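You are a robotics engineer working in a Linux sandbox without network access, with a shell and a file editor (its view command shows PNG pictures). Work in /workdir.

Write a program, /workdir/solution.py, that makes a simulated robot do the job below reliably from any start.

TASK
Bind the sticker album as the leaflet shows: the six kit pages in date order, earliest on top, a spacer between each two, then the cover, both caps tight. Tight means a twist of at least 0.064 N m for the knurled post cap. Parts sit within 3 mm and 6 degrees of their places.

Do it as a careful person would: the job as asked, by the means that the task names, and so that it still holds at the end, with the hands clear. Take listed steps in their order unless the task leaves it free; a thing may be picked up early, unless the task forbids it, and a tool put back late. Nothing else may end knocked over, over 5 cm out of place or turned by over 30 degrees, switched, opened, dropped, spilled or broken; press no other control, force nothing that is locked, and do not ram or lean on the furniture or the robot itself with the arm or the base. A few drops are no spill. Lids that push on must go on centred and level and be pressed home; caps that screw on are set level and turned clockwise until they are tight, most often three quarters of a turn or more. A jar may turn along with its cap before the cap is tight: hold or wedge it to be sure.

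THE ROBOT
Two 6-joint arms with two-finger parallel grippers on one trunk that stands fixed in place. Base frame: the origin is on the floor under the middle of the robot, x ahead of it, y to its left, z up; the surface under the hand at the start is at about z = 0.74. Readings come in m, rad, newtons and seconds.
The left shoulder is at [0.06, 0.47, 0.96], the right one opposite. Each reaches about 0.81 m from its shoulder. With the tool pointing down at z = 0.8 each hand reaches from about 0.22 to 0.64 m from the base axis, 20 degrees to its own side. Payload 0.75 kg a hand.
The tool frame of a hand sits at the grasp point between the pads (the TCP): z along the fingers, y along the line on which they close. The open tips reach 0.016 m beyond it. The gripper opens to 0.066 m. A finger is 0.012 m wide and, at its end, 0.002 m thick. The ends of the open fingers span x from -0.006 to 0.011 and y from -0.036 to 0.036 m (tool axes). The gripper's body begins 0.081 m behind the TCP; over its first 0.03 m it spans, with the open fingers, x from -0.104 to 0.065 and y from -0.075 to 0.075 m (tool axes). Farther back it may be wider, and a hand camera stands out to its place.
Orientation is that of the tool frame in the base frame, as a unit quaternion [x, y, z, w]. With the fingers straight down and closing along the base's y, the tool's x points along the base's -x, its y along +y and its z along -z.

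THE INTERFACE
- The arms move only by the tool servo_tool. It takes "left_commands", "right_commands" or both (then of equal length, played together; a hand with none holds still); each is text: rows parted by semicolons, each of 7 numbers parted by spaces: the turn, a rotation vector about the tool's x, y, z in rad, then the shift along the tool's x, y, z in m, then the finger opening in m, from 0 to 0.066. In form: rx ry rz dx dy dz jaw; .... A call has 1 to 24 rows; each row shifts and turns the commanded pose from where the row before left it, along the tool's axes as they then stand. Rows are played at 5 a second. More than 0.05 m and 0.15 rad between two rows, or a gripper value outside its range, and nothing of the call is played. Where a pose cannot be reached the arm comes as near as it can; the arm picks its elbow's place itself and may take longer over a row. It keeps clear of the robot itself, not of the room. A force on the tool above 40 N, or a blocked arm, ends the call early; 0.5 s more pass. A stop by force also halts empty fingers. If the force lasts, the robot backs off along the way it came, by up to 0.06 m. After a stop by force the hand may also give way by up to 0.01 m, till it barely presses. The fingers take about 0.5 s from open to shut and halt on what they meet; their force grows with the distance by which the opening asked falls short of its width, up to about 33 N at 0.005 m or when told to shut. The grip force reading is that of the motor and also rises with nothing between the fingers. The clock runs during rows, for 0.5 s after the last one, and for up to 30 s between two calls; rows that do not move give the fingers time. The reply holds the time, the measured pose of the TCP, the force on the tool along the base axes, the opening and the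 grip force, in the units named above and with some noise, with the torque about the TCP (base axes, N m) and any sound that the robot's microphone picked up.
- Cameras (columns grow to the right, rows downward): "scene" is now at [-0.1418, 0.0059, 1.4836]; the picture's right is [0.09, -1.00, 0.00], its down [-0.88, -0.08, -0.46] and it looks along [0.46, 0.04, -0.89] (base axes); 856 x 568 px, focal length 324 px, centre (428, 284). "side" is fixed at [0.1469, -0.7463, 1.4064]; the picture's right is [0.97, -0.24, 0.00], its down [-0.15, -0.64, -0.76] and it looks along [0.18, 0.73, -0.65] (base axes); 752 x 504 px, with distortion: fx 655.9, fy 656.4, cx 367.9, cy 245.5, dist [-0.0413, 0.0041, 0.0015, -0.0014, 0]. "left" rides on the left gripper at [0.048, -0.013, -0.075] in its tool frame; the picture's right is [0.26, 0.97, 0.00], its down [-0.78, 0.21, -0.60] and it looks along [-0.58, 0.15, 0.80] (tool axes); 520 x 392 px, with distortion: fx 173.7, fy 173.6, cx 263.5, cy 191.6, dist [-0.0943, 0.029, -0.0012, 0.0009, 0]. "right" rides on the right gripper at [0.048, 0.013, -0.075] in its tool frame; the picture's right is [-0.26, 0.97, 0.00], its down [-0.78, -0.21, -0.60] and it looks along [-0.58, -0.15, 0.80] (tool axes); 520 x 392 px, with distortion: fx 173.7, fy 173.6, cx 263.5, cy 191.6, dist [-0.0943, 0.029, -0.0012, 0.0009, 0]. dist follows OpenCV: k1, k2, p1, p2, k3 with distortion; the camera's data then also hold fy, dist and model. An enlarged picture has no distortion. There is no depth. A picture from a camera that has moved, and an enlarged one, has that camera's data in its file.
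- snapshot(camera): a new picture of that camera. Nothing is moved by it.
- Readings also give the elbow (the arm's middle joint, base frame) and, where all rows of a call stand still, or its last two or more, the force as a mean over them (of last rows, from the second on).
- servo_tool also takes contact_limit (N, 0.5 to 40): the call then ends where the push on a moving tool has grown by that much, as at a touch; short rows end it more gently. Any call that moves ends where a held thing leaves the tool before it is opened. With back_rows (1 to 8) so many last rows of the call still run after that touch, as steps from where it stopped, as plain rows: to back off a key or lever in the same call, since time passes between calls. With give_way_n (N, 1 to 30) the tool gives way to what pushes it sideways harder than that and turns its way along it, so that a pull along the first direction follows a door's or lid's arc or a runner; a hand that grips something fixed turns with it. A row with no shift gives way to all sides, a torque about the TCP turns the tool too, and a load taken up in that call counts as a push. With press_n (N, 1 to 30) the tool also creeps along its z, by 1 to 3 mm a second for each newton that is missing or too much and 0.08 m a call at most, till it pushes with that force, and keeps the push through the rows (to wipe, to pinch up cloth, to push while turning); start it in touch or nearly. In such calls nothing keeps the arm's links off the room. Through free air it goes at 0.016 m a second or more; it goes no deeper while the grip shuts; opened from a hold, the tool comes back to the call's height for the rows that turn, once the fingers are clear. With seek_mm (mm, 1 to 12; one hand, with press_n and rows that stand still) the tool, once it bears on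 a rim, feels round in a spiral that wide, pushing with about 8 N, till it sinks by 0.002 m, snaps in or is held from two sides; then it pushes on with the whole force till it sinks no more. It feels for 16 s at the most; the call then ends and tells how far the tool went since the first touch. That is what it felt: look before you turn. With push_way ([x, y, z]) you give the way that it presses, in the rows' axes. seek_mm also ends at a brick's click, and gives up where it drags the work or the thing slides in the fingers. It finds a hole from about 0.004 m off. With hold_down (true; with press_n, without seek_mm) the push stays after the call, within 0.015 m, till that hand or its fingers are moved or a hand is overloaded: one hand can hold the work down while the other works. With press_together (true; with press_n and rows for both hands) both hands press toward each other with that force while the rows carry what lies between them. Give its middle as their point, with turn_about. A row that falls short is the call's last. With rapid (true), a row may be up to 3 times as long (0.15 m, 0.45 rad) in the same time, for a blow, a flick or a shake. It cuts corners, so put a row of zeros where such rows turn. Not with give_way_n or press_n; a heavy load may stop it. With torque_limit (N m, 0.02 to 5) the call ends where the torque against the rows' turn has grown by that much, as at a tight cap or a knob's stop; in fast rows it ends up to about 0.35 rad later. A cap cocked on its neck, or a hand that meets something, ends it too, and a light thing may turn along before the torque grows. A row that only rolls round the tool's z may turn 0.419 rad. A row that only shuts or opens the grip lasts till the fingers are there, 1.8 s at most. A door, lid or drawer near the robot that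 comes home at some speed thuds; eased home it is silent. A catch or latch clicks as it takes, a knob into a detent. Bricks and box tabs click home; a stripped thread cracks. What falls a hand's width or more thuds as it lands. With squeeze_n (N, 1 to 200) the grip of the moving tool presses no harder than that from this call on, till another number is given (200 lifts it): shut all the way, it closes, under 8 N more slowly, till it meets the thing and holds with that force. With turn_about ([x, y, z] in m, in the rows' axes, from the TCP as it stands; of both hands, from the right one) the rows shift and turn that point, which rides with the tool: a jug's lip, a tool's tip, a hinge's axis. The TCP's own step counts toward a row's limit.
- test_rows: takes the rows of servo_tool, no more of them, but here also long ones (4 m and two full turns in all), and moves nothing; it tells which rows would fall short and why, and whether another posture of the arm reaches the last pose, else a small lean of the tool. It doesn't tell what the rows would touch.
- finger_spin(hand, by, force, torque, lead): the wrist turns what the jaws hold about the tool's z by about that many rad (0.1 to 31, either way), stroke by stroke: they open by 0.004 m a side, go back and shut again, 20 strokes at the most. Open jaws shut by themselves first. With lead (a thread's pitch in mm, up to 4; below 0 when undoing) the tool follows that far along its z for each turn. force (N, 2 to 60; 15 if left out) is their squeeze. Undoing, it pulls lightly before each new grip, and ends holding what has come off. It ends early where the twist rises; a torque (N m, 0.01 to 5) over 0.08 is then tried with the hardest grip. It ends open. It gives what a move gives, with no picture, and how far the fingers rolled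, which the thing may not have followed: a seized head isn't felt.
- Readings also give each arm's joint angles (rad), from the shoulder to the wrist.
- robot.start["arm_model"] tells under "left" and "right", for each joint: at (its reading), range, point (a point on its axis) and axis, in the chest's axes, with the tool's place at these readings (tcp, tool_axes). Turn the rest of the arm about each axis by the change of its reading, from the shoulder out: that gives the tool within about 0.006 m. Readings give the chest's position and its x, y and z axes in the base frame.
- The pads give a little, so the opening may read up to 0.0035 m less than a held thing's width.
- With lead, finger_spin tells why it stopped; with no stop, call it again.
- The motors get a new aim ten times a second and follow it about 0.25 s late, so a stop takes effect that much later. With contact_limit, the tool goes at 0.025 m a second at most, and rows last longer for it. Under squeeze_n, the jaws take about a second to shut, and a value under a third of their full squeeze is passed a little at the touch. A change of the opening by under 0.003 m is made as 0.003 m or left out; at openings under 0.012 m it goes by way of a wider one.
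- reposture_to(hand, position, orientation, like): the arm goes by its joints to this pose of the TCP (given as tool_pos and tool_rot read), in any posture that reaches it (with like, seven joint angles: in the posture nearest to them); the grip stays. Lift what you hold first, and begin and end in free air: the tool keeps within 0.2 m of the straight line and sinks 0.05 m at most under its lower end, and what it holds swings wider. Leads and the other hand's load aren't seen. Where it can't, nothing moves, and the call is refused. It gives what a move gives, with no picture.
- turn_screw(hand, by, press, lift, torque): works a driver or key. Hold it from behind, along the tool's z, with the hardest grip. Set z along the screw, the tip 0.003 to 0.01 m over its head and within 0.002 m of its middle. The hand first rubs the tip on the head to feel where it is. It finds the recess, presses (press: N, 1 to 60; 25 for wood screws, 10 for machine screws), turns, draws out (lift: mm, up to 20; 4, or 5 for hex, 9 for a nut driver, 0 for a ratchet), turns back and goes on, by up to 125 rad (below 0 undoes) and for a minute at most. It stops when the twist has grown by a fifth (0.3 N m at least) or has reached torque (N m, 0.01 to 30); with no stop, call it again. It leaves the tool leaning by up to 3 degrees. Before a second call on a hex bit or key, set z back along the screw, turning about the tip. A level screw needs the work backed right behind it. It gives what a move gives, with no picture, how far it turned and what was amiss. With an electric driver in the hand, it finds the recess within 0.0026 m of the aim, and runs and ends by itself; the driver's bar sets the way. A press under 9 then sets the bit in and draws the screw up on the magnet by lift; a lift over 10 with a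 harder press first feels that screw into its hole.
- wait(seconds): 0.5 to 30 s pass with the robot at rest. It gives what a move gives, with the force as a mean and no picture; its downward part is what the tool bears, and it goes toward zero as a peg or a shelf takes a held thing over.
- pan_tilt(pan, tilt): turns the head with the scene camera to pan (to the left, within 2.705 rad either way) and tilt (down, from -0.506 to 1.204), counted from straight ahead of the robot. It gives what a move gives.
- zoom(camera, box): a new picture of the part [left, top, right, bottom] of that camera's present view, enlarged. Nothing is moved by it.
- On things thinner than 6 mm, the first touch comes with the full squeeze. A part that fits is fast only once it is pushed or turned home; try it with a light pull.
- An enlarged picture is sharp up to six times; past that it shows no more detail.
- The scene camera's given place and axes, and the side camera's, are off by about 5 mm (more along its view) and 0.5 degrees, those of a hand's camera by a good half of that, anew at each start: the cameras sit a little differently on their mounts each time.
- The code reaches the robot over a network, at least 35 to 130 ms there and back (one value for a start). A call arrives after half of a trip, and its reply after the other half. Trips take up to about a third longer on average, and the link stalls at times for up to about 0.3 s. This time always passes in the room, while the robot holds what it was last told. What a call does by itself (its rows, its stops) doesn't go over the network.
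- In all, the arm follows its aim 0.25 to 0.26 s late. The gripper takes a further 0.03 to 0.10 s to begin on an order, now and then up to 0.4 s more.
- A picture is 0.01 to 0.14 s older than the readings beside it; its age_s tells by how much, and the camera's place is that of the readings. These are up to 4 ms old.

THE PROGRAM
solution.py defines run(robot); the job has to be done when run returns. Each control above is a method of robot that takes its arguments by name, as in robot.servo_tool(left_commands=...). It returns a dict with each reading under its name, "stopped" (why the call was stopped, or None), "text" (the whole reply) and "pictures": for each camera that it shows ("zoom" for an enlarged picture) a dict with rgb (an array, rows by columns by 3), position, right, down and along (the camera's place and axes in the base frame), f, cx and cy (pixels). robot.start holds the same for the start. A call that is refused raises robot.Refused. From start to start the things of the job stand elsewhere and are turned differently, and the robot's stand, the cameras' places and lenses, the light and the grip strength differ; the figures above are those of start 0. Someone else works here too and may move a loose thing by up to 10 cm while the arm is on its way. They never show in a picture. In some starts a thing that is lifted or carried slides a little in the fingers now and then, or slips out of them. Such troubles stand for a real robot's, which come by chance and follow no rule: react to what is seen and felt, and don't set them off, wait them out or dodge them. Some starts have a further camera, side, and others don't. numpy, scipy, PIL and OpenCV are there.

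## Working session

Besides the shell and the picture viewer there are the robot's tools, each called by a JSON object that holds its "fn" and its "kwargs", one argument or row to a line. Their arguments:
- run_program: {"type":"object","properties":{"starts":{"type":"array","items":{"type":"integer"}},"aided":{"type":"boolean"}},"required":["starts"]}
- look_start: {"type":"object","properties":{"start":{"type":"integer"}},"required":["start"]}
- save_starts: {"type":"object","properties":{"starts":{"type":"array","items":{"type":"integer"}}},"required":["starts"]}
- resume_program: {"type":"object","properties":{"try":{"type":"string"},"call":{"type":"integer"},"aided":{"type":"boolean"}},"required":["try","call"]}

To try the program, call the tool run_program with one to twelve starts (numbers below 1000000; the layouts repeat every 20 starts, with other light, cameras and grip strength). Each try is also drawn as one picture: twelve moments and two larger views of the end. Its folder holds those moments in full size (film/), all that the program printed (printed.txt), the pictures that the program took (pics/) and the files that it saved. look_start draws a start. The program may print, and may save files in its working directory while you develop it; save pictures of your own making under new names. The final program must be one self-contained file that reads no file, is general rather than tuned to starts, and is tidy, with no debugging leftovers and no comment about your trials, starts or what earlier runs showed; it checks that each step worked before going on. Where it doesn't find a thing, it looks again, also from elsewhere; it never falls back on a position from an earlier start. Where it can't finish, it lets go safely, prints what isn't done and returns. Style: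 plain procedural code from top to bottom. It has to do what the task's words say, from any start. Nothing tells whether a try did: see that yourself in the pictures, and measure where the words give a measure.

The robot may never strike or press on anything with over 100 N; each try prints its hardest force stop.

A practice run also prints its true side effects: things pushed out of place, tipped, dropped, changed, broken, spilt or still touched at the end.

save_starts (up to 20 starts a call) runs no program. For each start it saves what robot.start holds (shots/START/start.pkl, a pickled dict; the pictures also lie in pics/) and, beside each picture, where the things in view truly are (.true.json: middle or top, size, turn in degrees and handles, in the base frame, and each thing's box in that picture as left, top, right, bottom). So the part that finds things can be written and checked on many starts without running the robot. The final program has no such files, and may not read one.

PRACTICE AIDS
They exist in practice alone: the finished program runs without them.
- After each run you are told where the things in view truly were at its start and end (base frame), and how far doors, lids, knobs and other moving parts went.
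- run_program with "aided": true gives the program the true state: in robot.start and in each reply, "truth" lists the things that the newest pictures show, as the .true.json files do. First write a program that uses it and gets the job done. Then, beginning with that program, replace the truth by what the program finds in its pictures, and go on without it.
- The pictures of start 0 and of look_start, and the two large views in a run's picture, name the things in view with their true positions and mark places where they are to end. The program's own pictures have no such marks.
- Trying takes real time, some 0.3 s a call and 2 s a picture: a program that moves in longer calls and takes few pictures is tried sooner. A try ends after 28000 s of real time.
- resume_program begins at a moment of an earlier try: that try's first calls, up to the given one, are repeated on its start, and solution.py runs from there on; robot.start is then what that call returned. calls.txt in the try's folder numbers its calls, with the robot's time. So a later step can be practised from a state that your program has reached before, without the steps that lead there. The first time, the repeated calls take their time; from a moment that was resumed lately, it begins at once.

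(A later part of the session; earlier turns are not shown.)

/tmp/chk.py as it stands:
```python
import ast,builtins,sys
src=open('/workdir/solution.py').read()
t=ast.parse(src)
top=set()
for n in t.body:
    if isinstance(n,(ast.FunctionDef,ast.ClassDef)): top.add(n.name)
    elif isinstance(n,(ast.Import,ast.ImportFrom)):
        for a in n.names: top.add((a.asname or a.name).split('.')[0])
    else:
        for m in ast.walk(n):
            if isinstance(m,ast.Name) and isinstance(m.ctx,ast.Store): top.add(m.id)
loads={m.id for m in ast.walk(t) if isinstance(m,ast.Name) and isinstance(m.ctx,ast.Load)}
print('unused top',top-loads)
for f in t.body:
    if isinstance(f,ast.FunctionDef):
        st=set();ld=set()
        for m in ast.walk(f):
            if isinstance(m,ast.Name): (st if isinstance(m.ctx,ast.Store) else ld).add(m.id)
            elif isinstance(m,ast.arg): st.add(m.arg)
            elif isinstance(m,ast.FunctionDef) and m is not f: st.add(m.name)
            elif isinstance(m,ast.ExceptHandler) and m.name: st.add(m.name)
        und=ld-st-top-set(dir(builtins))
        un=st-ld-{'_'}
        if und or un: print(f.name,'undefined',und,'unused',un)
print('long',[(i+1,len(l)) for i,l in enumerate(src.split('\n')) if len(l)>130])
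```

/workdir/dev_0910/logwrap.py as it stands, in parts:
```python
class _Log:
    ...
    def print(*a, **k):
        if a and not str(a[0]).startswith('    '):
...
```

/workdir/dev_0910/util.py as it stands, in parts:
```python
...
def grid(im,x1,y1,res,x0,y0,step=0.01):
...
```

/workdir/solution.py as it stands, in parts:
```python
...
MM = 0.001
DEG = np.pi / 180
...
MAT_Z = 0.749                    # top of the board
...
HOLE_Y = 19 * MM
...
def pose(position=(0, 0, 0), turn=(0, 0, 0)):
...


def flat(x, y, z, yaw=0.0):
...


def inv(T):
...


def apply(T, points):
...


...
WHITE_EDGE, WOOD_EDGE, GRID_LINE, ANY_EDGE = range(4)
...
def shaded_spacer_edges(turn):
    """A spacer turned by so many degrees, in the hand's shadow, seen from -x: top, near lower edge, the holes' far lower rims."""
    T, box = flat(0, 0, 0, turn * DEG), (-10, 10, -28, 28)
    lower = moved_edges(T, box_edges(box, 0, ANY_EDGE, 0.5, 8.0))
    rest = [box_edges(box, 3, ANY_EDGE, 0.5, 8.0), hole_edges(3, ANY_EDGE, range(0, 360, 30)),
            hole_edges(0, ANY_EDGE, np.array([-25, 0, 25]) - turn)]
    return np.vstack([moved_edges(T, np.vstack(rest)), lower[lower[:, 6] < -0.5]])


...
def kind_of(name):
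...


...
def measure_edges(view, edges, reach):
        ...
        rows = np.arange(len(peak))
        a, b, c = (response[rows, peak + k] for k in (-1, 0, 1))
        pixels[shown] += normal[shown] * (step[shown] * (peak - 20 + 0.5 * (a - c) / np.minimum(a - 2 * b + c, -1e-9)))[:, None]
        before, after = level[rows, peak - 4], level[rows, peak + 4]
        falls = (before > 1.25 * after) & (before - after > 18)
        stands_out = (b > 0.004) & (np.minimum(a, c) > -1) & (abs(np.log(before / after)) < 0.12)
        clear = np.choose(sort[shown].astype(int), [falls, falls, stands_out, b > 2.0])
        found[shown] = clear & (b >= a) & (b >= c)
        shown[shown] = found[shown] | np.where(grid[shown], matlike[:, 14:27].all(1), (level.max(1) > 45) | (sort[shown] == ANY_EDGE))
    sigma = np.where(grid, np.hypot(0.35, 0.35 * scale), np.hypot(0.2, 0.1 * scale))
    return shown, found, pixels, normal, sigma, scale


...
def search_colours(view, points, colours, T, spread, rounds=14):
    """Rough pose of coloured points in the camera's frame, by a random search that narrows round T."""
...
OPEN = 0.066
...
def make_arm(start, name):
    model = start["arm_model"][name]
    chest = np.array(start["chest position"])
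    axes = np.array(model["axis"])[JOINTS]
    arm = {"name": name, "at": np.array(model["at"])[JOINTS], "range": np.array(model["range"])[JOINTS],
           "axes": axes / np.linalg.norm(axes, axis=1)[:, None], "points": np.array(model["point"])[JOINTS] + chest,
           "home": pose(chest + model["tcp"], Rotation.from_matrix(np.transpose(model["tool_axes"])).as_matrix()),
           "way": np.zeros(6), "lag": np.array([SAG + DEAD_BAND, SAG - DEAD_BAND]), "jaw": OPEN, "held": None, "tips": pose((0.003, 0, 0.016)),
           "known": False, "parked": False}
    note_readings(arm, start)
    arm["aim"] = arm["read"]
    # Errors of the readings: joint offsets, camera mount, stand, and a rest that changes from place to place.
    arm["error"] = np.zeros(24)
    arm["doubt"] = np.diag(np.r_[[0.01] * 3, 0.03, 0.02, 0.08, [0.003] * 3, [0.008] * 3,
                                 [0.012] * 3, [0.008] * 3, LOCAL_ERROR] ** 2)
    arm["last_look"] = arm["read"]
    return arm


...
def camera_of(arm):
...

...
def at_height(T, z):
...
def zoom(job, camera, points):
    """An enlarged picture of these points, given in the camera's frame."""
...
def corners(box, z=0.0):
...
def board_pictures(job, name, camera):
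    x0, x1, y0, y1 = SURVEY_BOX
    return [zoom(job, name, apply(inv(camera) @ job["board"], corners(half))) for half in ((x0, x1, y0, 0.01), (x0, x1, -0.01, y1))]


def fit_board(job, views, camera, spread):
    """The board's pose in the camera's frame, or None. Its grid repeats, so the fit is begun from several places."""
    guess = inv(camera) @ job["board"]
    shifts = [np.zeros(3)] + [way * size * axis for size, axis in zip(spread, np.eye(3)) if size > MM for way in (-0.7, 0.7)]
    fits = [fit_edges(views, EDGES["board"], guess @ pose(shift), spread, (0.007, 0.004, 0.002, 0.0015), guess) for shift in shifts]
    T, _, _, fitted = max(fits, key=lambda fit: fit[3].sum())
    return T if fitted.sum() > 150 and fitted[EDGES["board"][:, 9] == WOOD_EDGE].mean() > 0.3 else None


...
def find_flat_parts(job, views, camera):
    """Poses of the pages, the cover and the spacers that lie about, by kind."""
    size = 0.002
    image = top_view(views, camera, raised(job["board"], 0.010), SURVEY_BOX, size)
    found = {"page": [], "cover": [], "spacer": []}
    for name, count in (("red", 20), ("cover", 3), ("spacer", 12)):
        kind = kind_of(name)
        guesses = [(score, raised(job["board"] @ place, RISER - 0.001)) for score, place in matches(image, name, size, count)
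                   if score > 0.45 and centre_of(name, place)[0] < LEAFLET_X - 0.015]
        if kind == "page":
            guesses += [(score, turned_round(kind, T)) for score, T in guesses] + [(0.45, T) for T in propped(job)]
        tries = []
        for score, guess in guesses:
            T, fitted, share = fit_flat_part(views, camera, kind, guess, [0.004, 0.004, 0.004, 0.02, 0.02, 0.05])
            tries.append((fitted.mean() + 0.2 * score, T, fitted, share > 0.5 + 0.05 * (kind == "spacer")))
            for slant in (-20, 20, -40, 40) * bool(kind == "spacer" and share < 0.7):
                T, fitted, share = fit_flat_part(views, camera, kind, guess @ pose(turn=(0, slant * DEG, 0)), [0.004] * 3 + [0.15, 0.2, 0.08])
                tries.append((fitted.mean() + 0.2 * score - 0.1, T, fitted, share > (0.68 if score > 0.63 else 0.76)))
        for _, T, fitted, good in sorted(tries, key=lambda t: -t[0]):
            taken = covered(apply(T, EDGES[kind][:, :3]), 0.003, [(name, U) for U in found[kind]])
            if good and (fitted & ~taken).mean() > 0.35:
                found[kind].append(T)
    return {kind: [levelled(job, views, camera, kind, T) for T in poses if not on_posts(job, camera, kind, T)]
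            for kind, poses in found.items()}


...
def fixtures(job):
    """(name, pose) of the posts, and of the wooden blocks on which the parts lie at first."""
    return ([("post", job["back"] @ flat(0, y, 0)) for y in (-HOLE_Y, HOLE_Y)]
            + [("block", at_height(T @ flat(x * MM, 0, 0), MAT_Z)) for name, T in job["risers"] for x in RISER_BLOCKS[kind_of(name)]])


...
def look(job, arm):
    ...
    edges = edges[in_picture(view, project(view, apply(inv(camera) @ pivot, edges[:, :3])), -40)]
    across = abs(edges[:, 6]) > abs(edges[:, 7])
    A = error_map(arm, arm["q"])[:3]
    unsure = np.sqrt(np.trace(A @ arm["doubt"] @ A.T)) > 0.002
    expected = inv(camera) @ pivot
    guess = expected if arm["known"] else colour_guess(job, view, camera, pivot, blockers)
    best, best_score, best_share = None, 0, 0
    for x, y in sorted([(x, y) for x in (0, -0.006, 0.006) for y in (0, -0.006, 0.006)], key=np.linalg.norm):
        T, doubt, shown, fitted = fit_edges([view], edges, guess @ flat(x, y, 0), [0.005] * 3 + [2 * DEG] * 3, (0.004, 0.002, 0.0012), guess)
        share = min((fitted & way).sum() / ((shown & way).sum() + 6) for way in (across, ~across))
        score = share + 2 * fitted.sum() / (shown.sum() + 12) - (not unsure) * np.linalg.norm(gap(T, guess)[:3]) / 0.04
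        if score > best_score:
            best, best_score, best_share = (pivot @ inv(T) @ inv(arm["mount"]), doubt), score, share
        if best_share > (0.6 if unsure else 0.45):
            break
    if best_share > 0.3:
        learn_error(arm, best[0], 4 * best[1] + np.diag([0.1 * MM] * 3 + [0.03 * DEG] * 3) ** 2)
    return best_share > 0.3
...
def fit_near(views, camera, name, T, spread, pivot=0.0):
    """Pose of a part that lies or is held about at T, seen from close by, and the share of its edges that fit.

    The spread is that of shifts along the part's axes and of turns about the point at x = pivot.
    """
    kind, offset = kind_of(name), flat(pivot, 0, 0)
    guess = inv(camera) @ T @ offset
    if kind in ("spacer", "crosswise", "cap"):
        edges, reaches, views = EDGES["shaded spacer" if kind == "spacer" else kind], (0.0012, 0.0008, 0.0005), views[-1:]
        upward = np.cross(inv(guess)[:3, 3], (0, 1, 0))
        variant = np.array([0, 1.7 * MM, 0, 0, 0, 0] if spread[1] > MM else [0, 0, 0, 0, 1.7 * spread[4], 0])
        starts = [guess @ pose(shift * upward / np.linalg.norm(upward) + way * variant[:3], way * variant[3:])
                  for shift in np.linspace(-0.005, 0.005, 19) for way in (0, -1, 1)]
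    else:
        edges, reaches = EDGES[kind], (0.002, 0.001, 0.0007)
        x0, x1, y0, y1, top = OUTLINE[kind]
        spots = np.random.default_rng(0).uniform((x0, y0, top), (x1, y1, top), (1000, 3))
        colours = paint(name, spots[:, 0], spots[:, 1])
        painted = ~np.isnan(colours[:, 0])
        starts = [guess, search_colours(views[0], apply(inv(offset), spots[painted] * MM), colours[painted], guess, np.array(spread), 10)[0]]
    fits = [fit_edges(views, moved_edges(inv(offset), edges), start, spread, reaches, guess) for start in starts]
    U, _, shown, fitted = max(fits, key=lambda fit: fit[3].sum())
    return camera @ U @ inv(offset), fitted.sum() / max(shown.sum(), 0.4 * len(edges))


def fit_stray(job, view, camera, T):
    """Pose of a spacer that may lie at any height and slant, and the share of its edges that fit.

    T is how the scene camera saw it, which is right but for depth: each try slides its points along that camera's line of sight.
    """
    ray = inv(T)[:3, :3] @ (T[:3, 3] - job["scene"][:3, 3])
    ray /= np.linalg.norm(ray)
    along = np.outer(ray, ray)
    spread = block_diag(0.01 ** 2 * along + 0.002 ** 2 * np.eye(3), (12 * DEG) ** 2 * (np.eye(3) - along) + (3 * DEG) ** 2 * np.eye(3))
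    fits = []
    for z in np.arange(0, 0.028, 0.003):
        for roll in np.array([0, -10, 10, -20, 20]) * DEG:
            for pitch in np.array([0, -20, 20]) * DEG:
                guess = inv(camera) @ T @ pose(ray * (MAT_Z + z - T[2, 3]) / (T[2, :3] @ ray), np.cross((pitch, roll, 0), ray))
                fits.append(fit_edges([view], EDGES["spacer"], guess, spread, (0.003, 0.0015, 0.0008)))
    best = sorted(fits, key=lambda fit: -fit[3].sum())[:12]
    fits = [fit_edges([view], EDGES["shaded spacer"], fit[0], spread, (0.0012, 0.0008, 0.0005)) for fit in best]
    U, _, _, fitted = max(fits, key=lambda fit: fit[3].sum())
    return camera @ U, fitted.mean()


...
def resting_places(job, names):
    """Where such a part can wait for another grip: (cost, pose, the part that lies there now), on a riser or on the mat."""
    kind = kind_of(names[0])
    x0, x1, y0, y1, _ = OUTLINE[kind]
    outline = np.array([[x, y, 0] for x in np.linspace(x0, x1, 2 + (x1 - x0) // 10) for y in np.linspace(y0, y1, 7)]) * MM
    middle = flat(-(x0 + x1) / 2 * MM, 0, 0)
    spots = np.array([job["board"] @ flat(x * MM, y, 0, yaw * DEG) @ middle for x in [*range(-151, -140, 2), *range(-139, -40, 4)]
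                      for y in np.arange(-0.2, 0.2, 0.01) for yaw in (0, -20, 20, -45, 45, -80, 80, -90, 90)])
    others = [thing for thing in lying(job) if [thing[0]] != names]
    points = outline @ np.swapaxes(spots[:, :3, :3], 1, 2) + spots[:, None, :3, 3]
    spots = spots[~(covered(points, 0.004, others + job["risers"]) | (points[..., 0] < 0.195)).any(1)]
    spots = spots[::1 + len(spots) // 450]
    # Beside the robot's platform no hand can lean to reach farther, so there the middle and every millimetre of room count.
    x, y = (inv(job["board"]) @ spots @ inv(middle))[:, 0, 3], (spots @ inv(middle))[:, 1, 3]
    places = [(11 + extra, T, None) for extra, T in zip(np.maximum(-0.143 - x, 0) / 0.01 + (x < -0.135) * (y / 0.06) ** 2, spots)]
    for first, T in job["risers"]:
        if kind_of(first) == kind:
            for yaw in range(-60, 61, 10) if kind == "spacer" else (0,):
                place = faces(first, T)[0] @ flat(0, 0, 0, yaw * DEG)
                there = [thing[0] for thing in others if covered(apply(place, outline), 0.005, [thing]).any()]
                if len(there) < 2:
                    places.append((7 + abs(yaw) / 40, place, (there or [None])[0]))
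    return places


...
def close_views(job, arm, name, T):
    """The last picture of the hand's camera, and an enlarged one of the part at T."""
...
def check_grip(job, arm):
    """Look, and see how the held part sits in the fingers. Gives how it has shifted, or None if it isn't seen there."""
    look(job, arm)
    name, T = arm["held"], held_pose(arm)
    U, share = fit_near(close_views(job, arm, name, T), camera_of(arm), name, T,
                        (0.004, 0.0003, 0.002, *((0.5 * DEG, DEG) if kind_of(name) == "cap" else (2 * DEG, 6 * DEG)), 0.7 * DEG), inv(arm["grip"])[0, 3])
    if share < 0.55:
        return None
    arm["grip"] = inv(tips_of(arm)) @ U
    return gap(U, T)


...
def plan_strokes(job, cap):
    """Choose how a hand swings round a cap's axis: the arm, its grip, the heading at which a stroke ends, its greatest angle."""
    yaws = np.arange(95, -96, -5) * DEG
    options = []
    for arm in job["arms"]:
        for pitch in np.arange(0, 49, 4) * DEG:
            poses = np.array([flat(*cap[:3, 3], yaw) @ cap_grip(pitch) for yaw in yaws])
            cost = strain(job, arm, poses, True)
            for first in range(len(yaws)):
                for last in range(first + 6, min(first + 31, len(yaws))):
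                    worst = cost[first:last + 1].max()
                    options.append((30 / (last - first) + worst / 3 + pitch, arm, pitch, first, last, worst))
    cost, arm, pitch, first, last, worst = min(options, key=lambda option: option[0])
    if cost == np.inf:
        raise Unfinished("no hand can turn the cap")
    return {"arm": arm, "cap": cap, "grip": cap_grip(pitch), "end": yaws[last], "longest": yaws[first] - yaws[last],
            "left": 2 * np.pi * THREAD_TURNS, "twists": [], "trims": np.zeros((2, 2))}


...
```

```bash
cd /workdir && cp solution.py /tmp/before.py && cat > /tmp/wrap.py <<'EOF'
import re,ast
s=open('/workdir/solution.py').read()
L=s.split('\n')
for i,l in enumerate(L):
    if len(l)>130: print(i+1,l)
rep=[
('''        shown[shown] = found[shown] | np.where(grid[shown], matlike[:, 14:27].all(1), (level.max(1) > 45) | (sort[shown] == ANY_EDGE))''',
'''        shown[shown] = found[shown] | np.where(grid[shown], matlike[:, 14:27].all(1),
                                               (level.max(1) > 45) | (sort[shown] == ANY_EDGE))'''),
('''"jaw": OPEN, "held": None, "tips": pose((0.003, 0, 0.016)),
           "known": False''','''"jaw": OPEN, "held": None,
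           "tips": pose((0.003, 0, 0.016)), "known": False'''),
('''    """A spacer turned by so many degrees, in the hand's shadow, seen from -x: top, near lower edge, the holes' far lower rims."""''',
'''    """A turned spacer in the hand's shadow, seen from -x: its top, near lower edge and the holes' far lower rims."""'''),
('''    return [zoom(job, name, apply(inv(camera) @ job["board"], corners(half))) for half in ((x0, x1, y0, 0.01), (x0, x1, -0.01, y1))]''',
'''    halves = (x0, x1, y0, 0.01), (x0, x1, -0.01, y1)
    return [zoom(job, name, apply(inv(camera) @ job["board"], corners(half))) for half in halves]'''),
('''spread, (0.007, 0.004, 0.002, 0.0015), guess) for shift in shifts]''','''spread, (0.007, 0.004, 0.002, 0.0015), guess)
            for shift in shifts]'''),
('''guess @ pose(turn=(0, slant * DEG, 0)), [0.004] * 3 + [0.15, 0.2, 0.08])''','''guess @ pose(turn=(0, slant * DEG, 0)),
                                                 [0.004] * 3 + [0.15, 0.2, 0.08])'''),
('''    return ([("post", job["back"] @ flat(0, y, 0)) for y in (-HOLE_Y, HOLE_Y)]
            + [("block", at_height(T @ flat(x * MM, 0, 0), MAT_Z)) for name''','''    return ([("post", job["back"] @ flat(0, y, 0)) for y in (-HOLE_Y, HOLE_Y)]
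            + [("block", at_height(T @ flat(x * MM, 0, 0), MAT_Z))
               for name'''),
('''[0.005] * 3 + [2 * DEG] * 3, (0.004, 0.002, 0.0012), guess)''','''[0.005] * 3 + [2 * DEG] * 3,
                                            (0.004, 0.002, 0.0012), guess)'''),
('''        starts = [guess, search_colours(views[0], apply(inv(offset), spots[painted] * MM), colours[painted], guess, np.array(spread), 10)[0]]''',
'''        starts = [guess, search_colours(views[0], apply(inv(offset), spots[painted] * MM), colours[painted], guess,
                                        np.array(spread), 10)[0]]'''),
('''0.002 ** 2 * np.eye(3), (12 * DEG) ** 2''','''0.002 ** 2 * np.eye(3),
                        (12 * DEG) ** 2'''),
('''np.maximum(-0.143 - x, 0) / 0.01 + (x < -0.135) * (y / 0.06) ** 2, spots)]''','''np.maximum(-0.143 - x, 0) / 0.01 + (x < -0.135) * (y / 0.06) ** 2, spots)]'''),
('''    places = [(11 + extra, T, None) for extra, T in zip(''','''    places = [(11 + extra, T, None)
              for extra, T in zip('''),
('''    U, share = fit_near(close_views(job, arm, name, T), camera_of(arm), name, T,
                        (0.004, 0.0003, 0.002, *((0.5 * DEG, DEG) if kind_of(name) == "cap" else (2 * DEG, 6 * DEG)), 0.7 * DEG), inv(arm["grip"])[0, 3])''',
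'''    spread = (0.004, 0.0003, 0.002, *((0.5 * DEG, DEG) if kind_of(name) == "cap" else (2 * DEG, 6 * DEG)), 0.7 * DEG)
    U, share = fit_near(close_views(job, arm, name, T), camera_of(arm), name, T, spread, inv(arm["grip"])[0, 3])'''),
('''    """Choose how a hand swings round a cap's axis: the arm, its grip, the heading at which a stroke ends, its greatest angle."""''',
'''    """Choose how a hand swings round a cap's axis: the arm, its grip, a stroke's last heading and greatest angle."""'''),
]
for a,b in rep:
    if s.count(a)!=1: print('MISS',s.count(a),a[:60])
    s=s.replace(a,b)
s=re.sub(r'\n{4,}','\n\n\n',s)
open('/workdir/solution.py','w').write(s)
import difflib
def norm(src):
    t=ast.parse(src)
    return ast.unparse(t).split('\n')
for d in difflib.unified_diff(norm(open('/tmp/before.py').read()),norm(s),lineterm='',n=0): print(d)
EOF
python3 /tmp/wrap.py | cut -c1-220; python3 -m py_compile solution.py && python3 /tmp/chk.py; cp solution.py dev/final_0951.py
```

```text
144     return np.vstack([ring_edges(0, 12, 7.95, ANY_EDGE, range(0, 360, 15)), ring_edges(0, 0, 7.95, ANY_EDGE, range(120, 241, 10))])
290         shown[shown] = found[shown] | np.where(grid[shown], matlike[:, 14:27].all(1), (level.max(1) > 45) | (sort[shown] == ANY_EDGE))
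377            "way": np.zeros(6), "lag": np.array([SAG + DEAD_BAND, SAG - DEAD_BAND]), "jaw": OPEN, "held": None, "tips": pose((0.003, 0, 0.016)),
621     return [zoom(job, name, apply(inv(camera) @ job["board"], corners(half))) for half in ((x0, x1, y0, 0.01), (x0, x1, -0.01, y1))]
628     fits = [fit_edges(views, EDGES["board"], guess @ pose(shift), spread, (0.007, 0.004, 0.002, 0.0015), guess) for shift in shifts]
786                 T, fitted, share = fit_flat_part(views, camera, kind, guess @ pose(turn=(0, slant * DEG, 0)), [0.004] * 3 + [0.15, 0.2, 0.08])
898             + [("block", at_height(T @ flat(x * MM, 0, 0), MAT_Z)) for name, T in job["risers"] for x in RISER_BLOCKS[kind_of(name)]])
949         T, doubt, shown, fitted = fit_edges([view], edges, guess @ flat(x, y, 0), [0.005] * 3 + [2 * DEG] * 3, (0.004, 0.002, 0.0012), guess)
995         starts = [guess, search_colours(views[0], apply(inv(offset), spots[painted] * MM), colours[painted], guess, np.array(spread), 10)[0]]
1009     spread = block_diag(0.01 ** 2 * along + 0.002 ** 2 * np.eye(3), (12 * DEG) ** 2 * (np.eye(3) - along) + (3 * DEG) ** 2 * np.eye(3))
1101     """For each grip: much if something is in the fingers' way, some if they can't get below a thin part or stand at two heights."""
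1274                         (0.004, 0.0003, 0.002, *((0.5 * DEG, DEG) if kind_of(name) == "cap" else (2 * DEG, 6 * DEG)), 0.7 * DEG), inv(arm["grip"])[0, 3])
1521 FREE_LAG = np.outer([1, 0], [0, 0.012, 0, 0, 0, 0])      # a rising shoulder trails by this more unless the hand bears on something
--- 
+++ 
@@ -95 +95 @@
-    """A spacer turned by so many degrees, in the hand's shadow, seen from -x: top, near lower edge, the holes' far lower rims."""
+    """A turned spacer in the hand's shadow, seen from -x: its top, near lower edge and the holes' far lower rims."""
@@ -500 +500,2 @@
-    return [zoom(job, name, apply(inv(camera) @ job['board'], corners(half))) for half in ((x0, x1, y0, 0.01), (x0, x1, -0.01, y1))]
+    halves = ((x0, x1, y0, 0.01), (x0, x1, -0.01, y1))
+    return [zoom(job, name, apply(inv(camera) @ job['board'], corners(half))) for half in halves]
@@ -1071 +1072,2 @@
-    U, share = fit_near(close_views(job, arm, name, T), camera_of(arm), name, T, (0.004, 0.0003, 0.002, *((0.5 * DEG, DEG) if kind_of(name) == 'cap' else (2 * DEG, 6 * DEG)), 0.7 * DEG), inv(arm['grip'])[0, 3])
+    spread = (0.004, 0.0003, 0.002, *((0.5 * DEG, DEG) if kind_of(name) == 'cap' else (2 * DEG, 6 * DEG)), 0.7 * DEG)
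+    U, share = fit_near(close_views(job, arm, name, T), camera_of(arm), name, T, spread, inv(arm['grip'])[0, 3])
@@ -1300 +1302 @@
-    """Choose how a hand swings round a cap's axis: the arm, its grip, the heading at which a stroke ends, its greatest angle."""
+    """Choose how a hand swings round a cap's axis: the arm, its grip, a stroke's last heading and greatest angle."""
unused top {'run'}
long [(143, 131), (1108, 132), (1529, 131)]
```

{"fn": "run_program", "kwargs": {
  "starts": [4000,4001,4003,4005,4006,4007,4010,4013,4014,4019],
  "aided": false
}}

```text
start 4000: the program ran to its end; ended at 1303 s after 986 calls; force stops 0; side effects: none; picture: runs/052_start4000/film.png
truly, at the start (base frame, m): green winter kit page middle [0.441, 0.2, 0.759], turned -90.0 degrees; spacer strip middle [0.29, 0.28, 0.758], turned -90.0 degrees; purple moon kit page middle [0.441, -0.24, 0.759], turned -90.0 degrees; spacer strip middle [0.29, 0.19, 0.758], turned -90.0 degrees; orange pumpkin kit page middle [0.441, 0.024, 0.759], turned -90.0 degrees; spacer strip middle [0.29, 0.1, 0.758], turned -90.0 degrees; brown acorn kit page middle [0.441, 0.288, 0.759], turned -90.0 degrees; spacer strip middle [0.29, -0.23, 0.758], turned -90.0 degrees; blue school kit page middle [0.441, -0.328, 0.759], turned -90.0 degrees; spacer strip middle [0.29, -0.32, 0.758], turned -90.0 degrees; red apple kit page middle [0.441, 0.112, 0.759], turned -90.0 degrees; album front cover middle [0.447, -0.152, 0.757], turned -90.0 degrees; knurled post cap middle [0.285, -0.029, 0.756], turned 90.0 degrees; knurled post cap middle [0.285, -0.099, 0.756], turned 90.0 degrees; album back cover middle [0.44, -0.064, 0.769], turned -90.0 degrees; album board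 middle [0.39, -0.02, 0.748], turned -90.0 degrees
truly, at the end (base frame, m): green winter kit page middle [0.44, -0.065, 0.754], turned -90.0 degrees; spacer strip middle [0.518, -0.066, 0.771], turned -90.0 degrees; purple moon kit page middle [0.44, -0.065, 0.758], turned -90.0 degrees; spacer strip middle [0.518, -0.065, 0.767], turned -90.0 degrees; orange pumpkin kit page middle [0.44, -0.065, 0.762], turned -90.0 degrees; spacer strip middle [0.518, -0.066, 0.763], turned -90.0 degrees; brown acorn kit page middle [0.44, -0.065, 0.766], turned -90.0 degrees; spacer strip middle [0.518, -0.066, 0.754], turned -90.0 degrees; blue school kit page middle [0.44, -0.065, 0.77], turned -90.0 degrees; spacer strip middle [0.518, -0.066, 0.759], turned -90.0 degrees; red apple kit page middle [0.44, -0.066, 0.775], turned -90.0 degrees; album front cover middle [0.446, -0.066, 0.777], turned -90.0 degrees; knurled post cap middle [0.518, -0.046, 0.788], turned 53.0 degrees; knurled post cap middle [0.518, -0.084, 0.788], turned 29.0 degrees
On the posts: green
On the posts: spacer
On the posts: purple
On the posts: spacer
On the posts: orange
On the posts: spacer
On the posts: brown
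On the posts: spacer
On the posts: blue
On the posts: spacer
On the posts: red
On the posts: cover
On the posts: cap
On the posts: cap
A cap is tight: the twist has grown by 0.073 N m.
A cap is tight: the twist has grown by 0.073 N m.
Done: the album is bound.

start 4001: the program ran to its end; ended at 1194 s after 918 calls; force stops 0; side effects: none; picture: runs/052_start4001/film.png
truly, at the start (base frame, m): green winter kit page middle [0.441, 0.15, 0.759], turned -90.0 degrees; spacer strip middle [0.29, 0.23, 0.758], turned -90.0 degrees; purple moon kit page middle [0.441, -0.29, 0.759], turned -90.0 degrees; spacer strip middle [0.29, 0.14, 0.758], turned -90.0 degrees; orange pumpkin kit page middle [0.441, -0.026, 0.759], turned -90.0 degrees; spacer strip middle [0.29, 0.05, 0.758], turned -90.0 degrees; brown acorn kit page middle [0.441, 0.238, 0.759], turned -90.0 degrees; spacer strip middle [0.29, -0.28, 0.758], turned -90.0 degrees; blue school kit page middle [0.441, -0.378, 0.759], turned -90.0 degrees; spacer strip middle [0.29, -0.37, 0.758], turned -90.0 degrees; red apple kit page middle [0.441, 0.062, 0.759], turned -90.0 degrees; album front cover middle [0.447, -0.202, 0.757], turned -90.0 degrees; knurled post cap middle [0.285, -0.079, 0.756], turned 90.0 degrees; knurled post cap middle [0.285, -0.149, 0.756], turned 90.0 degrees; album board middle [0.39, -0.07, 0.748], turned -90.0 degrees; album back cover middle [0.44, -0.114, 0.769], turned -90.0 degrees
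truly, at the end (base frame, m): green winter kit page middle [0.438, -0.116, 0.754], turned -91.0 degrees; spacer strip middle [0.516, -0.116, 0.767], turned -91.0 degrees; purple moon kit page middle [0.438, -0.115, 0.758], turned -91.0 degrees; spacer strip middle [0.517, -0.116, 0.771], turned -91.0 degrees; orange pumpkin kit page middle [0.438, -0.115, 0.762], turned -91.0 degrees; spacer strip middle [0.516, -0.116, 0.759], turned -91.0 degrees; brown acorn kit page middle [0.438, -0.115, 0.766], turned -91.0 degrees; spacer strip middle [0.517, -0.116, 0.754], turned -91.0 degrees; blue school kit page middle [0.439, -0.116, 0.77], turned -91.0 degrees; spacer strip middle [0.517, -0.116, 0.763], turned -91.0 degrees; red apple kit page middle [0.439, -0.115, 0.775], turned -90.0 degrees; album front cover middle [0.445, -0.116, 0.777], turned -90.0 degrees; knurled post cap middle [0.516, -0.097, 0.788], turned 44.0 degrees; knurled post cap middle [0.516, -0.135, 0.788], turned 14.0 degrees
right arm stopped: stopped in row 6 (right hand): the held thing left the tool; the commanded pose is now the measured one
On the posts: green
On the posts: spacer
On the posts: purple
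On the posts: spacer
On the posts: orange
On the posts: spacer
On the posts: brown
On the posts: spacer
On the posts: blue
On the posts: spacer
On the posts: red
right arm stopped: stopped in row 3 (right hand): the held thing left the tool; the commanded pose is now the measured one
On the posts: cover
On the posts: cap
On the posts: cap
A cap is tight: the twist has grown by 0.123 N m.
A cap is tight: the twist has grown by 0.080 N m.
Done: the album is bound.

start 4003: the program ran to its end; ended at 1407 s after 1171 calls; force stops 0; side effects: none; picture: runs/052_start4003/film.png
truly, at the start (base frame, m): green winter kit page middle [0.441, 0.3, 0.759], turned -90.0 degrees; spacer strip middle [0.29, 0.38, 0.758], turned -90.0 degrees; purple moon kit page middle [0.441, -0.14, 0.759], turned -90.0 degrees; spacer strip middle [0.29, 0.29, 0.758], turned -90.0 degrees; orange pumpkin kit page middle [0.441, 0.124, 0.759], turned -90.0 degrees; spacer strip middle [0.29, 0.2, 0.758], turned -90.0 degrees; brown acorn kit page middle [0.441, 0.388, 0.759], turned -90.0 degrees; spacer strip middle [0.29, -0.13, 0.758], turned -90.0 degrees; blue school kit page middle [0.441, -0.228, 0.759], turned -90.0 degrees; spacer strip middle [0.29, -0.22, 0.758], turned -90.0 degrees; red apple kit page middle [0.441, 0.212, 0.759], turned -90.0 degrees; album front cover middle [0.447, -0.052, 0.757], turned -90.0 degrees; knurled post cap middle [0.285, 0.071, 0.756], turned 90.0 degrees; knurled post cap middle [0.285, 0.001, 0.756], turned 90.0 degrees; album board middle [0.39, 0.08, 0.748], turned -90.0 degrees; album back cover middle [0.44, 0.036, 0.769], turned -90.0 degrees
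truly, at the end (base frame, m): green winter kit page middle [0.436, 0.037, 0.754], turned -90.0 degrees; spacer strip middle [0.515, 0.038, 0.763], turned -89.0 degrees; purple moon kit page middle [0.436, 0.037, 0.758], turned -90.0 degrees; spacer strip middle [0.514, 0.037, 0.759], turned -90.0 degrees; orange pumpkin kit page middle [0.437, 0.036, 0.762], turned -89.0 degrees; spacer strip middle [0.514, 0.038, 0.754], turned -90.0 degrees; brown acorn kit page middle [0.437, 0.036, 0.766], turned -89.0 degrees; spacer strip middle [0.515, 0.038, 0.771], turned -89.0 degrees; blue school kit page middle [0.437, 0.036, 0.77], turned -89.0 degrees; spacer strip middle [0.515, 0.038, 0.767], turned -89.0 degrees; red apple kit page middle [0.437, 0.036, 0.775], turned -89.0 degrees; album front cover middle [0.443, 0.036, 0.777], turned -89.0 degrees; knurled post cap middle [0.515, 0.019, 0.788], turned 45.0 degrees; knurled post cap middle [0.515, 0.057, 0.788], turned 135.0 degrees
On the posts: green
On the posts: spacer
On the posts: purple
On the posts: spacer
On the posts: orange
On the posts: spacer
On the posts: brown
On the posts: spacer
On the posts: blue
On the posts: spacer
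On the posts: red
On the posts: cover
On the posts: cap
On the posts: cap
A cap is tight: the twist has grown by 0.117 N m.
A cap is tight: the twist has grown by 0.147 N m.
Done: the album is bound.

start 4005: the program ran to its end; ended at 1176 s after 927 calls; force stops 0; side effects: none; picture: runs/052_start4005/film.png
truly, at the start (base frame, m): green winter kit page middle [0.441, 0.2, 0.759], turned -90.0 degrees; spacer strip middle [0.29, 0.28, 0.758], turned -90.0 degrees; purple moon kit page middle [0.441, -0.24, 0.759], turned -90.0 degrees; spacer strip middle [0.29, 0.19, 0.758], turned -90.0 degrees; orange pumpkin kit page middle [0.441, 0.024, 0.759], turned -90.0 degrees; spacer strip middle [0.29, 0.1, 0.758], turned -90.0 degrees; brown acorn kit page middle [0.441, 0.288, 0.759], turned -90.0 degrees; spacer strip middle [0.29, -0.23, 0.758], turned -90.0 degrees; blue school kit page middle [0.441, -0.328, 0.759], turned -90.0 degrees; spacer strip middle [0.29, -0.32, 0.758], turned -90.0 degrees; red apple kit page middle [0.441, 0.112, 0.759], turned -90.0 degrees; album front cover middle [0.447, -0.152, 0.757], turned -90.0 degrees; knurled post cap middle [0.285, -0.029, 0.756], turned 90.0 degrees; knurled post cap middle [0.284, -0.107, 0.756], turned -166.0 degrees; album board middle [0.39, -0.02, 0.748], turned -90.0 degrees; album back cover middle [0.44, -0.064, 0.769], turned -90.0 degrees
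truly, at the end (base frame, m): green winter kit page middle [0.437, -0.064, 0.754], turned -91.0 degrees; spacer strip middle [0.515, -0.065, 0.771], turned -91.0 degrees; purple moon kit page middle [0.437, -0.064, 0.758], turned -91.0 degrees; spacer strip middle [0.515, -0.065, 0.767], turned -91.0 degrees; orange pumpkin kit page middle [0.437, -0.064, 0.762], turned -91.0 degrees; spacer strip middle [0.515, -0.065, 0.763], turned -91.0 degrees; brown acorn kit page middle [0.437, -0.064, 0.766], turned -91.0 degrees; spacer strip middle [0.515, -0.065, 0.754], turned -91.0 degrees; blue school kit page middle [0.437, -0.064, 0.77], turned -91.0 degrees; spacer strip middle [0.515, -0.065, 0.759], turned -91.0 degrees; red apple kit page middle [0.437, -0.064, 0.775], turned -91.0 degrees; album front cover middle [0.443, -0.064, 0.777], turned -91.0 degrees; knurled post cap middle [0.515, -0.046, 0.788], turned 29.0 degrees; knurled post cap middle [0.515, -0.084, 0.788], turned 149.0 degrees
On the posts: green
On the posts: spacer
On the posts: purple
On the posts: spacer
On the posts: orange
On the posts: spacer
On the posts: brown
On the posts: spacer
On the posts: blue
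On the posts: spacer
On the posts: red
On the posts: cover
On the posts: cap
On the posts: cap
A cap is tight: the twist has grown by 0.160 N m.
A cap is tight: the twist has grown by 0.087 N m.
Done: the album is bound.

start 4006: the program ran to its end; ended at 1116 s after 887 calls; force stops 0; side effects: none; picture: runs/052_start4006/film.png
truly, at the start (base frame, m): green winter kit page middle [0.441, 0.15, 0.759], turned -90.0 degrees; spacer strip middle [0.29, 0.23, 0.758], turned -90.0 degrees; purple moon kit page middle [0.441, -0.29, 0.759], turned -90.0 degrees; spacer strip middle [0.29, 0.14, 0.758], turned -90.0 degrees; orange pumpkin kit page middle [0.441, -0.026, 0.759], turned -90.0 degrees; spacer strip middle [0.29, 0.05, 0.758], turned -90.0 degrees; brown acorn kit page middle [0.441, 0.238, 0.759], turned -90.0 degrees; spacer strip middle [0.29, -0.28, 0.758], turned -90.0 degrees; blue school kit page middle [0.441, -0.378, 0.759], turned -90.0 degrees; spacer strip middle [0.29, -0.37, 0.758], turned -90.0 degrees; red apple kit page middle [0.441, 0.062, 0.759], turned -90.0 degrees; album front cover middle [0.447, -0.202, 0.757], turned -90.0 degrees; knurled post cap middle [0.285, -0.079, 0.756], turned 90.0 degrees; knurled post cap middle [0.285, -0.149, 0.756], turned 90.0 degrees; album back cover middle [0.44, -0.114, 0.769], turned -90.0 degrees; album board middle [0.39, -0.07, 0.748], turned -90.0 degrees
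truly, at the end (base frame, m): green winter kit page middle [0.441, -0.116, 0.754], turned -90.0 degrees; spacer strip middle [0.518, -0.115, 0.767], turned -90.0 degrees; purple moon kit page middle [0.441, -0.115, 0.758], turned -90.0 degrees; spacer strip middle [0.518, -0.115, 0.771], turned -90.0 degrees; orange pumpkin kit page middle [0.441, -0.116, 0.762], turned -90.0 degrees; spacer strip middle [0.519, -0.115, 0.759], turned -90.0 degrees; brown acorn kit page middle [0.441, -0.115, 0.766], turned -90.0 degrees; spacer strip middle [0.519, -0.115, 0.754], turned -90.0 degrees; blue school kit page middle [0.44, -0.116, 0.77], turned -90.0 degrees; spacer strip middle [0.519, -0.115, 0.763], turned -90.0 degrees; red apple kit page middle [0.44, -0.116, 0.775], turned -89.0 degrees; album front cover middle [0.446, -0.116, 0.777], turned -89.0 degrees; knurled post cap middle [0.518, -0.096, 0.788], turned 45.0 degrees; knurled post cap middle [0.518, -0.134, 0.788], turned 15.0 degrees
On the posts: green
On the posts: spacer
On the posts: purple
On the posts: spacer
On the posts: orange
On the posts: spacer
On the posts: brown
On the posts: spacer
On the posts: blue
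On the posts: spacer
On the posts: red
On the posts: cover
On the posts: cap
On the posts: cap
A cap is tight: the twist has grown by 0.177 N m.
A cap is tight: the twist has grown by 0.097 N m.
Done: the album is bound.

start 4007: the program ran to its end; ended at 1191 s after 965 calls; force stops 0; side effects: none; picture: runs/052_start4007/film.png
truly, at the start (base frame, m): green winter kit page middle [0.441, 0.2, 0.759], turned -90.0 degrees; spacer strip middle [0.29, 0.28, 0.758], turned -90.0 degrees; purple moon kit page middle [0.441, -0.24, 0.759], turned -90.0 degrees; spacer strip middle [0.29, 0.19, 0.758], turned -90.0 degrees; orange pumpkin kit page middle [0.441, 0.024, 0.759], turned -90.0 degrees; spacer strip middle [0.29, 0.1, 0.758], turned -90.0 degrees; brown acorn kit page middle [0.441, 0.288, 0.759], turned -90.0 degrees; spacer strip middle [0.29, -0.23, 0.758], turned -90.0 degrees; blue school kit page middle [0.441, -0.328, 0.759], turned -90.0 degrees; spacer strip middle [0.29, -0.32, 0.758], turned -90.0 degrees; red apple kit page middle [0.441, 0.112, 0.759], turned -90.0 degrees; album front cover middle [0.447, -0.152, 0.757], turned -90.0 degrees; knurled post cap middle [0.285, -0.029, 0.756], turned 90.0 degrees; knurled post cap middle [0.284, -0.089, 0.756], turned 75.0 degrees; album board middle [0.39, -0.02, 0.748], turned -90.0 degrees; album back cover middle [0.44, -0.064, 0.769], turned -90.0 degrees
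truly, at the end (base frame, m): green winter kit page middle [0.437, -0.066, 0.754], turned -91.0 degrees; spacer strip middle [0.515, -0.067, 0.767], turned -91.0 degrees; purple moon kit page middle [0.437, -0.065, 0.758], turned -91.0 degrees; spacer strip middle [0.515, -0.067, 0.771], turned -91.0 degrees; orange pumpkin kit page middle [0.437, -0.066, 0.762], turned -91.0 degrees; spacer strip middle [0.515, -0.067, 0.759], turned -91.0 degrees; brown acorn kit page middle [0.437, -0.066, 0.766], turned -91.0 degrees; spacer strip middle [0.515, -0.067, 0.754], turned -91.0 degrees; blue school kit page middle [0.437, -0.065, 0.77], turned -91.0 degrees; spacer strip middle [0.515, -0.067, 0.763], turned -91.0 degrees; red apple kit page middle [0.437, -0.066, 0.775], turned -91.0 degrees; album front cover middle [0.443, -0.066, 0.777], turned -91.0 degrees; knurled post cap middle [0.515, -0.047, 0.788], turned 44.0 degrees; knurled post cap middle [0.515, -0.085, 0.788], turned 29.0 degrees
On the posts: green
On the posts: spacer
On the posts: purple
On the posts: spacer
On the posts: orange
On the posts: spacer
On the posts: brown
On the posts: spacer
On the posts: blue
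On the posts: spacer
On the posts: red
On the posts: cover
On the posts: cap
On the posts: cap
A cap is tight: the twist has grown by 0.103 N m.
A cap is tight: the twist has grown by 0.067 N m.
Done: the album is bound.

start 4010: the program ran to its end; ended at 1266 s after 982 calls; force stops 0; side effects: none; picture: runs/052_start4010/film.png
truly, at the start (base frame, m): green winter kit page middle [0.491, 0.15, 0.759], turned -90.0 degrees; spacer strip middle [0.34, 0.23, 0.758], turned -90.0 degrees; purple moon kit page middle [0.491, -0.29, 0.759], turned -90.0 degrees; spacer strip middle [0.34, 0.14, 0.758], turned -90.0 degrees; orange pumpkin kit page middle [0.491, -0.026, 0.759], turned -90.0 degrees; spacer strip middle [0.34, 0.05, 0.758], turned -90.0 degrees; brown acorn kit page middle [0.491, 0.238, 0.759], turned -90.0 degrees; spacer strip middle [0.34, -0.28, 0.758], turned -90.0 degrees; blue school kit page middle [0.491, -0.378, 0.759], turned -90.0 degrees; spacer strip middle [0.34, -0.37, 0.758], turned -90.0 degrees; red apple kit page middle [0.491, 0.062, 0.759], turned -90.0 degrees; album front cover middle [0.497, -0.202, 0.757], turned -90.0 degrees; knurled post cap middle [0.353, -0.085, 0.756], turned -48.0 degrees; knurled post cap middle [0.335, -0.149, 0.756], turned 90.0 degrees; album board middle [0.44, -0.07, 0.748], turned -90.0 degrees; album back cover middle [0.49, -0.114, 0.769], turned -90.0 degrees
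truly, at the end (base frame, m): green winter kit page middle [0.487, -0.115, 0.754], turned -91.0 degrees; spacer strip middle [0.565, -0.116, 0.767], turned -91.0 degrees; purple moon kit page middle [0.487, -0.115, 0.758], turned -91.0 degrees; spacer strip middle [0.566, -0.116, 0.771], turned -90.0 degrees; orange pumpkin kit page middle [0.487, -0.116, 0.762], turned -90.0 degrees; spacer strip middle [0.565, -0.116, 0.754], turned -91.0 degrees; brown acorn kit page middle [0.487, -0.115, 0.766], turned -91.0 degrees; spacer strip middle [0.565, -0.116, 0.759], turned -91.0 degrees; blue school kit page middle [0.488, -0.116, 0.77], turned -90.0 degrees; spacer strip middle [0.565, -0.117, 0.763], turned -90.0 degrees; red apple kit page middle [0.488, -0.116, 0.775], turned -90.0 degrees; album front cover middle [0.494, -0.116, 0.777], turned -90.0 degrees; knurled post cap middle [0.565, -0.098, 0.788], turned -33.0 degrees; knurled post cap middle [0.565, -0.136, 0.788], turned 43.0 degrees
On the posts: green
On the posts: spacer
On the posts: purple
On the posts: spacer
On the posts: orange
On the posts: spacer
On the posts: brown
On the posts: spacer
On the posts: blue
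On the posts: spacer
right arm stopped: stopped in row 5 (right hand): the held thing left the tool; the commanded pose is now the measured one
On the posts: red
On the posts: cover
On the posts: cap
On the posts: cap
A cap is tight: the twist has grown by 0.100 N m.
A cap is tight: the twist has grown by 0.093 N m.
Done: the album is bound.

start 4013: the program ran to its end; ended at 1231 s after 963 calls; force stops 0; side effects: none; picture: runs/052_start4013/film.png
truly, at the start (base frame, m): green winter kit page middle [0.441, 0.2, 0.759], turned -90.0 degrees; spacer strip middle [0.29, 0.28, 0.758], turned -90.0 degrees; purple moon kit page middle [0.441, -0.24, 0.759], turned -90.0 degrees; spacer strip middle [0.29, 0.19, 0.758], turned -90.0 degrees; orange pumpkin kit page middle [0.441, 0.024, 0.759], turned -90.0 degrees; spacer strip middle [0.29, 0.1, 0.758], turned -90.0 degrees; brown acorn kit page middle [0.441, 0.288, 0.759], turned -90.0 degrees; spacer strip middle [0.29, -0.23, 0.758], turned -90.0 degrees; blue school kit page middle [0.441, -0.328, 0.759], turned -90.0 degrees; spacer strip middle [0.29, -0.32, 0.758], turned -90.0 degrees; red apple kit page middle [0.441, 0.112, 0.759], turned -90.0 degrees; album front cover middle [0.447, -0.152, 0.757], turned -90.0 degrees; knurled post cap middle [0.282, -0.012, 0.756], turned 10.0 degrees; knurled post cap middle [0.285, -0.099, 0.756], turned 90.0 degrees; album board middle [0.39, -0.02, 0.748], turned -90.0 degrees; album back cover middle [0.44, -0.064, 0.769], turned -90.0 degrees
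truly, at the end (base frame, m): green winter kit page middle [0.436, -0.065, 0.754], turned -91.0 degrees; spacer strip middle [0.514, -0.066, 0.771], turned -91.0 degrees; purple moon kit page middle [0.436, -0.065, 0.758], turned -91.0 degrees; spacer strip middle [0.514, -0.066, 0.767], turned -91.0 degrees; orange pumpkin kit page middle [0.436, -0.065, 0.762], turned -91.0 degrees; spacer strip middle [0.514, -0.067, 0.763], turned -91.0 degrees; brown acorn kit page middle [0.436, -0.065, 0.766], turned -91.0 degrees; spacer strip middle [0.514, -0.066, 0.754], turned -91.0 degrees; blue school kit page middle [0.436, -0.065, 0.77], turned -91.0 degrees; spacer strip middle [0.515, -0.067, 0.759], turned -91.0 degrees; red apple kit page middle [0.437, -0.067, 0.775], turned -90.0 degrees; album front cover middle [0.443, -0.067, 0.777], turned -90.0 degrees; knurled post cap middle [0.514, -0.086, 0.788], turned -35.0 degrees; knurled post cap middle [0.515, -0.048, 0.788], turned 44.0 degrees
On the posts: green
On the posts: spacer
On the posts: purple
On the posts: spacer
On the posts: orange
On the posts: spacer
On the posts: brown
On the posts: spacer
On the posts: blue
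On the posts: spacer
On the posts: red
On the posts: cover
On the posts: cap
On the posts: cap
A cap is tight: the twist has grown by 0.183 N m.
Stopped: a cap does not get tight
Not done: tightening the caps

start 4014: the program ran to its end; ended at 1418 s after 1159 calls; force stops 0; side effects: none; picture: runs/052_start4014/film.png
truly, at the start (base frame, m): green winter kit page middle [0.491, 0.25, 0.759], turned -90.0 degrees; spacer strip middle [0.34, 0.33, 0.758], turned -90.0 degrees; purple moon kit page middle [0.491, -0.19, 0.759], turned -90.0 degrees; spacer strip middle [0.34, 0.24, 0.758], turned -90.0 degrees; orange pumpkin kit page middle [0.491, 0.074, 0.759], turned -90.0 degrees; spacer strip middle [0.34, 0.15, 0.758], turned -90.0 degrees; brown acorn kit page middle [0.491, 0.338, 0.759], turned -90.0 degrees; spacer strip middle [0.34, -0.18, 0.758], turned -90.0 degrees; blue school kit page middle [0.491, -0.278, 0.759], turned -90.0 degrees; spacer strip middle [0.34, -0.27, 0.758], turned -90.0 degrees; red apple kit page middle [0.491, 0.162, 0.759], turned -90.0 degrees; album front cover middle [0.497, -0.102, 0.757], turned -90.0 degrees; knurled post cap middle [0.364, 0.012, 0.756], turned -49.0 degrees; knurled post cap middle [0.349, -0.05, 0.756], turned -134.0 degrees; album board middle [0.44, 0.03, 0.748], turned -90.0 degrees; album back cover middle [0.49, -0.014, 0.769], turned -90.0 degrees
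truly, at the end (base frame, m): green winter kit page middle [0.481, -0.007, 0.754], turned -89.0 degrees; spacer strip middle [0.56, -0.006, 0.771], turned -91.0 degrees; purple moon kit page middle [0.482, -0.004, 0.758], turned -91.0 degrees; spacer strip middle [0.56, -0.006, 0.767], turned -89.0 degrees; orange pumpkin kit page middle [0.482, -0.004, 0.762], turned -91.0 degrees; spacer strip middle [0.56, -0.006, 0.763], turned -91.0 degrees; brown acorn kit page middle [0.482, -0.004, 0.766], turned -91.0 degrees; spacer strip middle [0.56, -0.006, 0.759], turned -91.0 degrees; blue school kit page middle [0.482, -0.005, 0.77], turned -91.0 degrees; spacer strip middle [0.559, -0.006, 0.754], turned -89.0 degrees; red apple kit page middle [0.482, -0.005, 0.775], turned -91.0 degrees; album front cover middle [0.488, -0.005, 0.777], turned -91.0 degrees; knurled post cap middle [0.56, -0.025, 0.788], turned -10.0 degrees; knurled post cap middle [0.56, 0.013, 0.788], turned -164.0 degrees
On the posts: green
On the posts: spacer
On the posts: purple
On the posts: spacer
On the posts: orange
On the posts: spacer
On the posts: brown
On the posts: spacer
On the posts: blue
On the posts: spacer
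On the posts: red
On the posts: cover
On the posts: cap
On the posts: cap
A cap is tight: the twist has grown by 0.193 N m.
A cap is tight: the twist has grown by 0.143 N m.
Done: the album is bound.

start 4019: the program ran to its end; ended at 1153 s after 937 calls; force stops 0; side effects: none; picture: runs/052_start4019/film.png
truly, at the start (base frame, m): green winter kit page middle [0.441, 0.15, 0.759], turned -90.0 degrees; spacer strip middle [0.29, 0.23, 0.758], turned -90.0 degrees; purple moon kit page middle [0.441, -0.29, 0.759], turned -90.0 degrees; spacer strip middle [0.29, 0.14, 0.758], turned -90.0 degrees; orange pumpkin kit page middle [0.441, -0.026, 0.759], turned -90.0 degrees; spacer strip middle [0.29, 0.05, 0.758], turned -90.0 degrees; brown acorn kit page middle [0.441, 0.238, 0.759], turned -90.0 degrees; spacer strip middle [0.29, -0.28, 0.758], turned -90.0 degrees; blue school kit page middle [0.441, -0.378, 0.759], turned -90.0 degrees; spacer strip middle [0.29, -0.37, 0.758], turned -90.0 degrees; red apple kit page middle [0.441, 0.062, 0.759], turned -90.0 degrees; album front cover middle [0.447, -0.202, 0.757], turned -90.0 degrees; knurled post cap middle [0.285, -0.079, 0.756], turned 90.0 degrees; knurled post cap middle [0.285, -0.149, 0.756], turned 90.0 degrees; album board middle [0.39, -0.07, 0.748], turned -90.0 degrees; album back cover middle [0.44, -0.114, 0.769], turned -90.0 degrees
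truly, at the end (base frame, m): green winter kit page middle [0.439, -0.118, 0.754], turned -88.0 degrees; spacer strip middle [0.517, -0.115, 0.767], turned -88.0 degrees; purple moon kit page middle [0.439, -0.118, 0.758], turned -88.0 degrees; spacer strip middle [0.517, -0.115, 0.771], turned -88.0 degrees; orange pumpkin kit page middle [0.439, -0.118, 0.762], turned -88.0 degrees; spacer strip middle [0.517, -0.115, 0.759], turned -88.0 degrees; brown acorn kit page middle [0.439, -0.118, 0.766], turned -88.0 degrees; spacer strip middle [0.517, -0.115, 0.754], turned -88.0 degrees; blue school kit page middle [0.439, -0.118, 0.77], turned -88.0 degrees; spacer strip middle [0.517, -0.115, 0.763], turned -88.0 degrees; red apple kit page middle [0.439, -0.118, 0.775], turned -88.0 degrees; album front cover middle [0.445, -0.118, 0.777], turned -88.0 degrees; knurled post cap middle [0.517, -0.096, 0.788], turned 47.0 degrees; knurled post cap middle [0.517, -0.134, 0.788], turned 15.0 degrees
right arm stopped: stopped in row 16 (right hand): the held thing left the tool; the commanded pose is now the measured one
On the posts: green
On the posts: spacer
On the posts: purple
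On the posts: spacer
On the posts: orange
On the posts: spacer
On the posts: brown
On the posts: spacer
On the posts: blue
On the posts: spacer
On the posts: red
On the posts: cover
On the posts: cap
On the posts: cap
A cap is tight: the twist has grown by 0.087 N m.
A cap is tight: the twist has grown by 0.103 N m.
Done: the album is bound.
```

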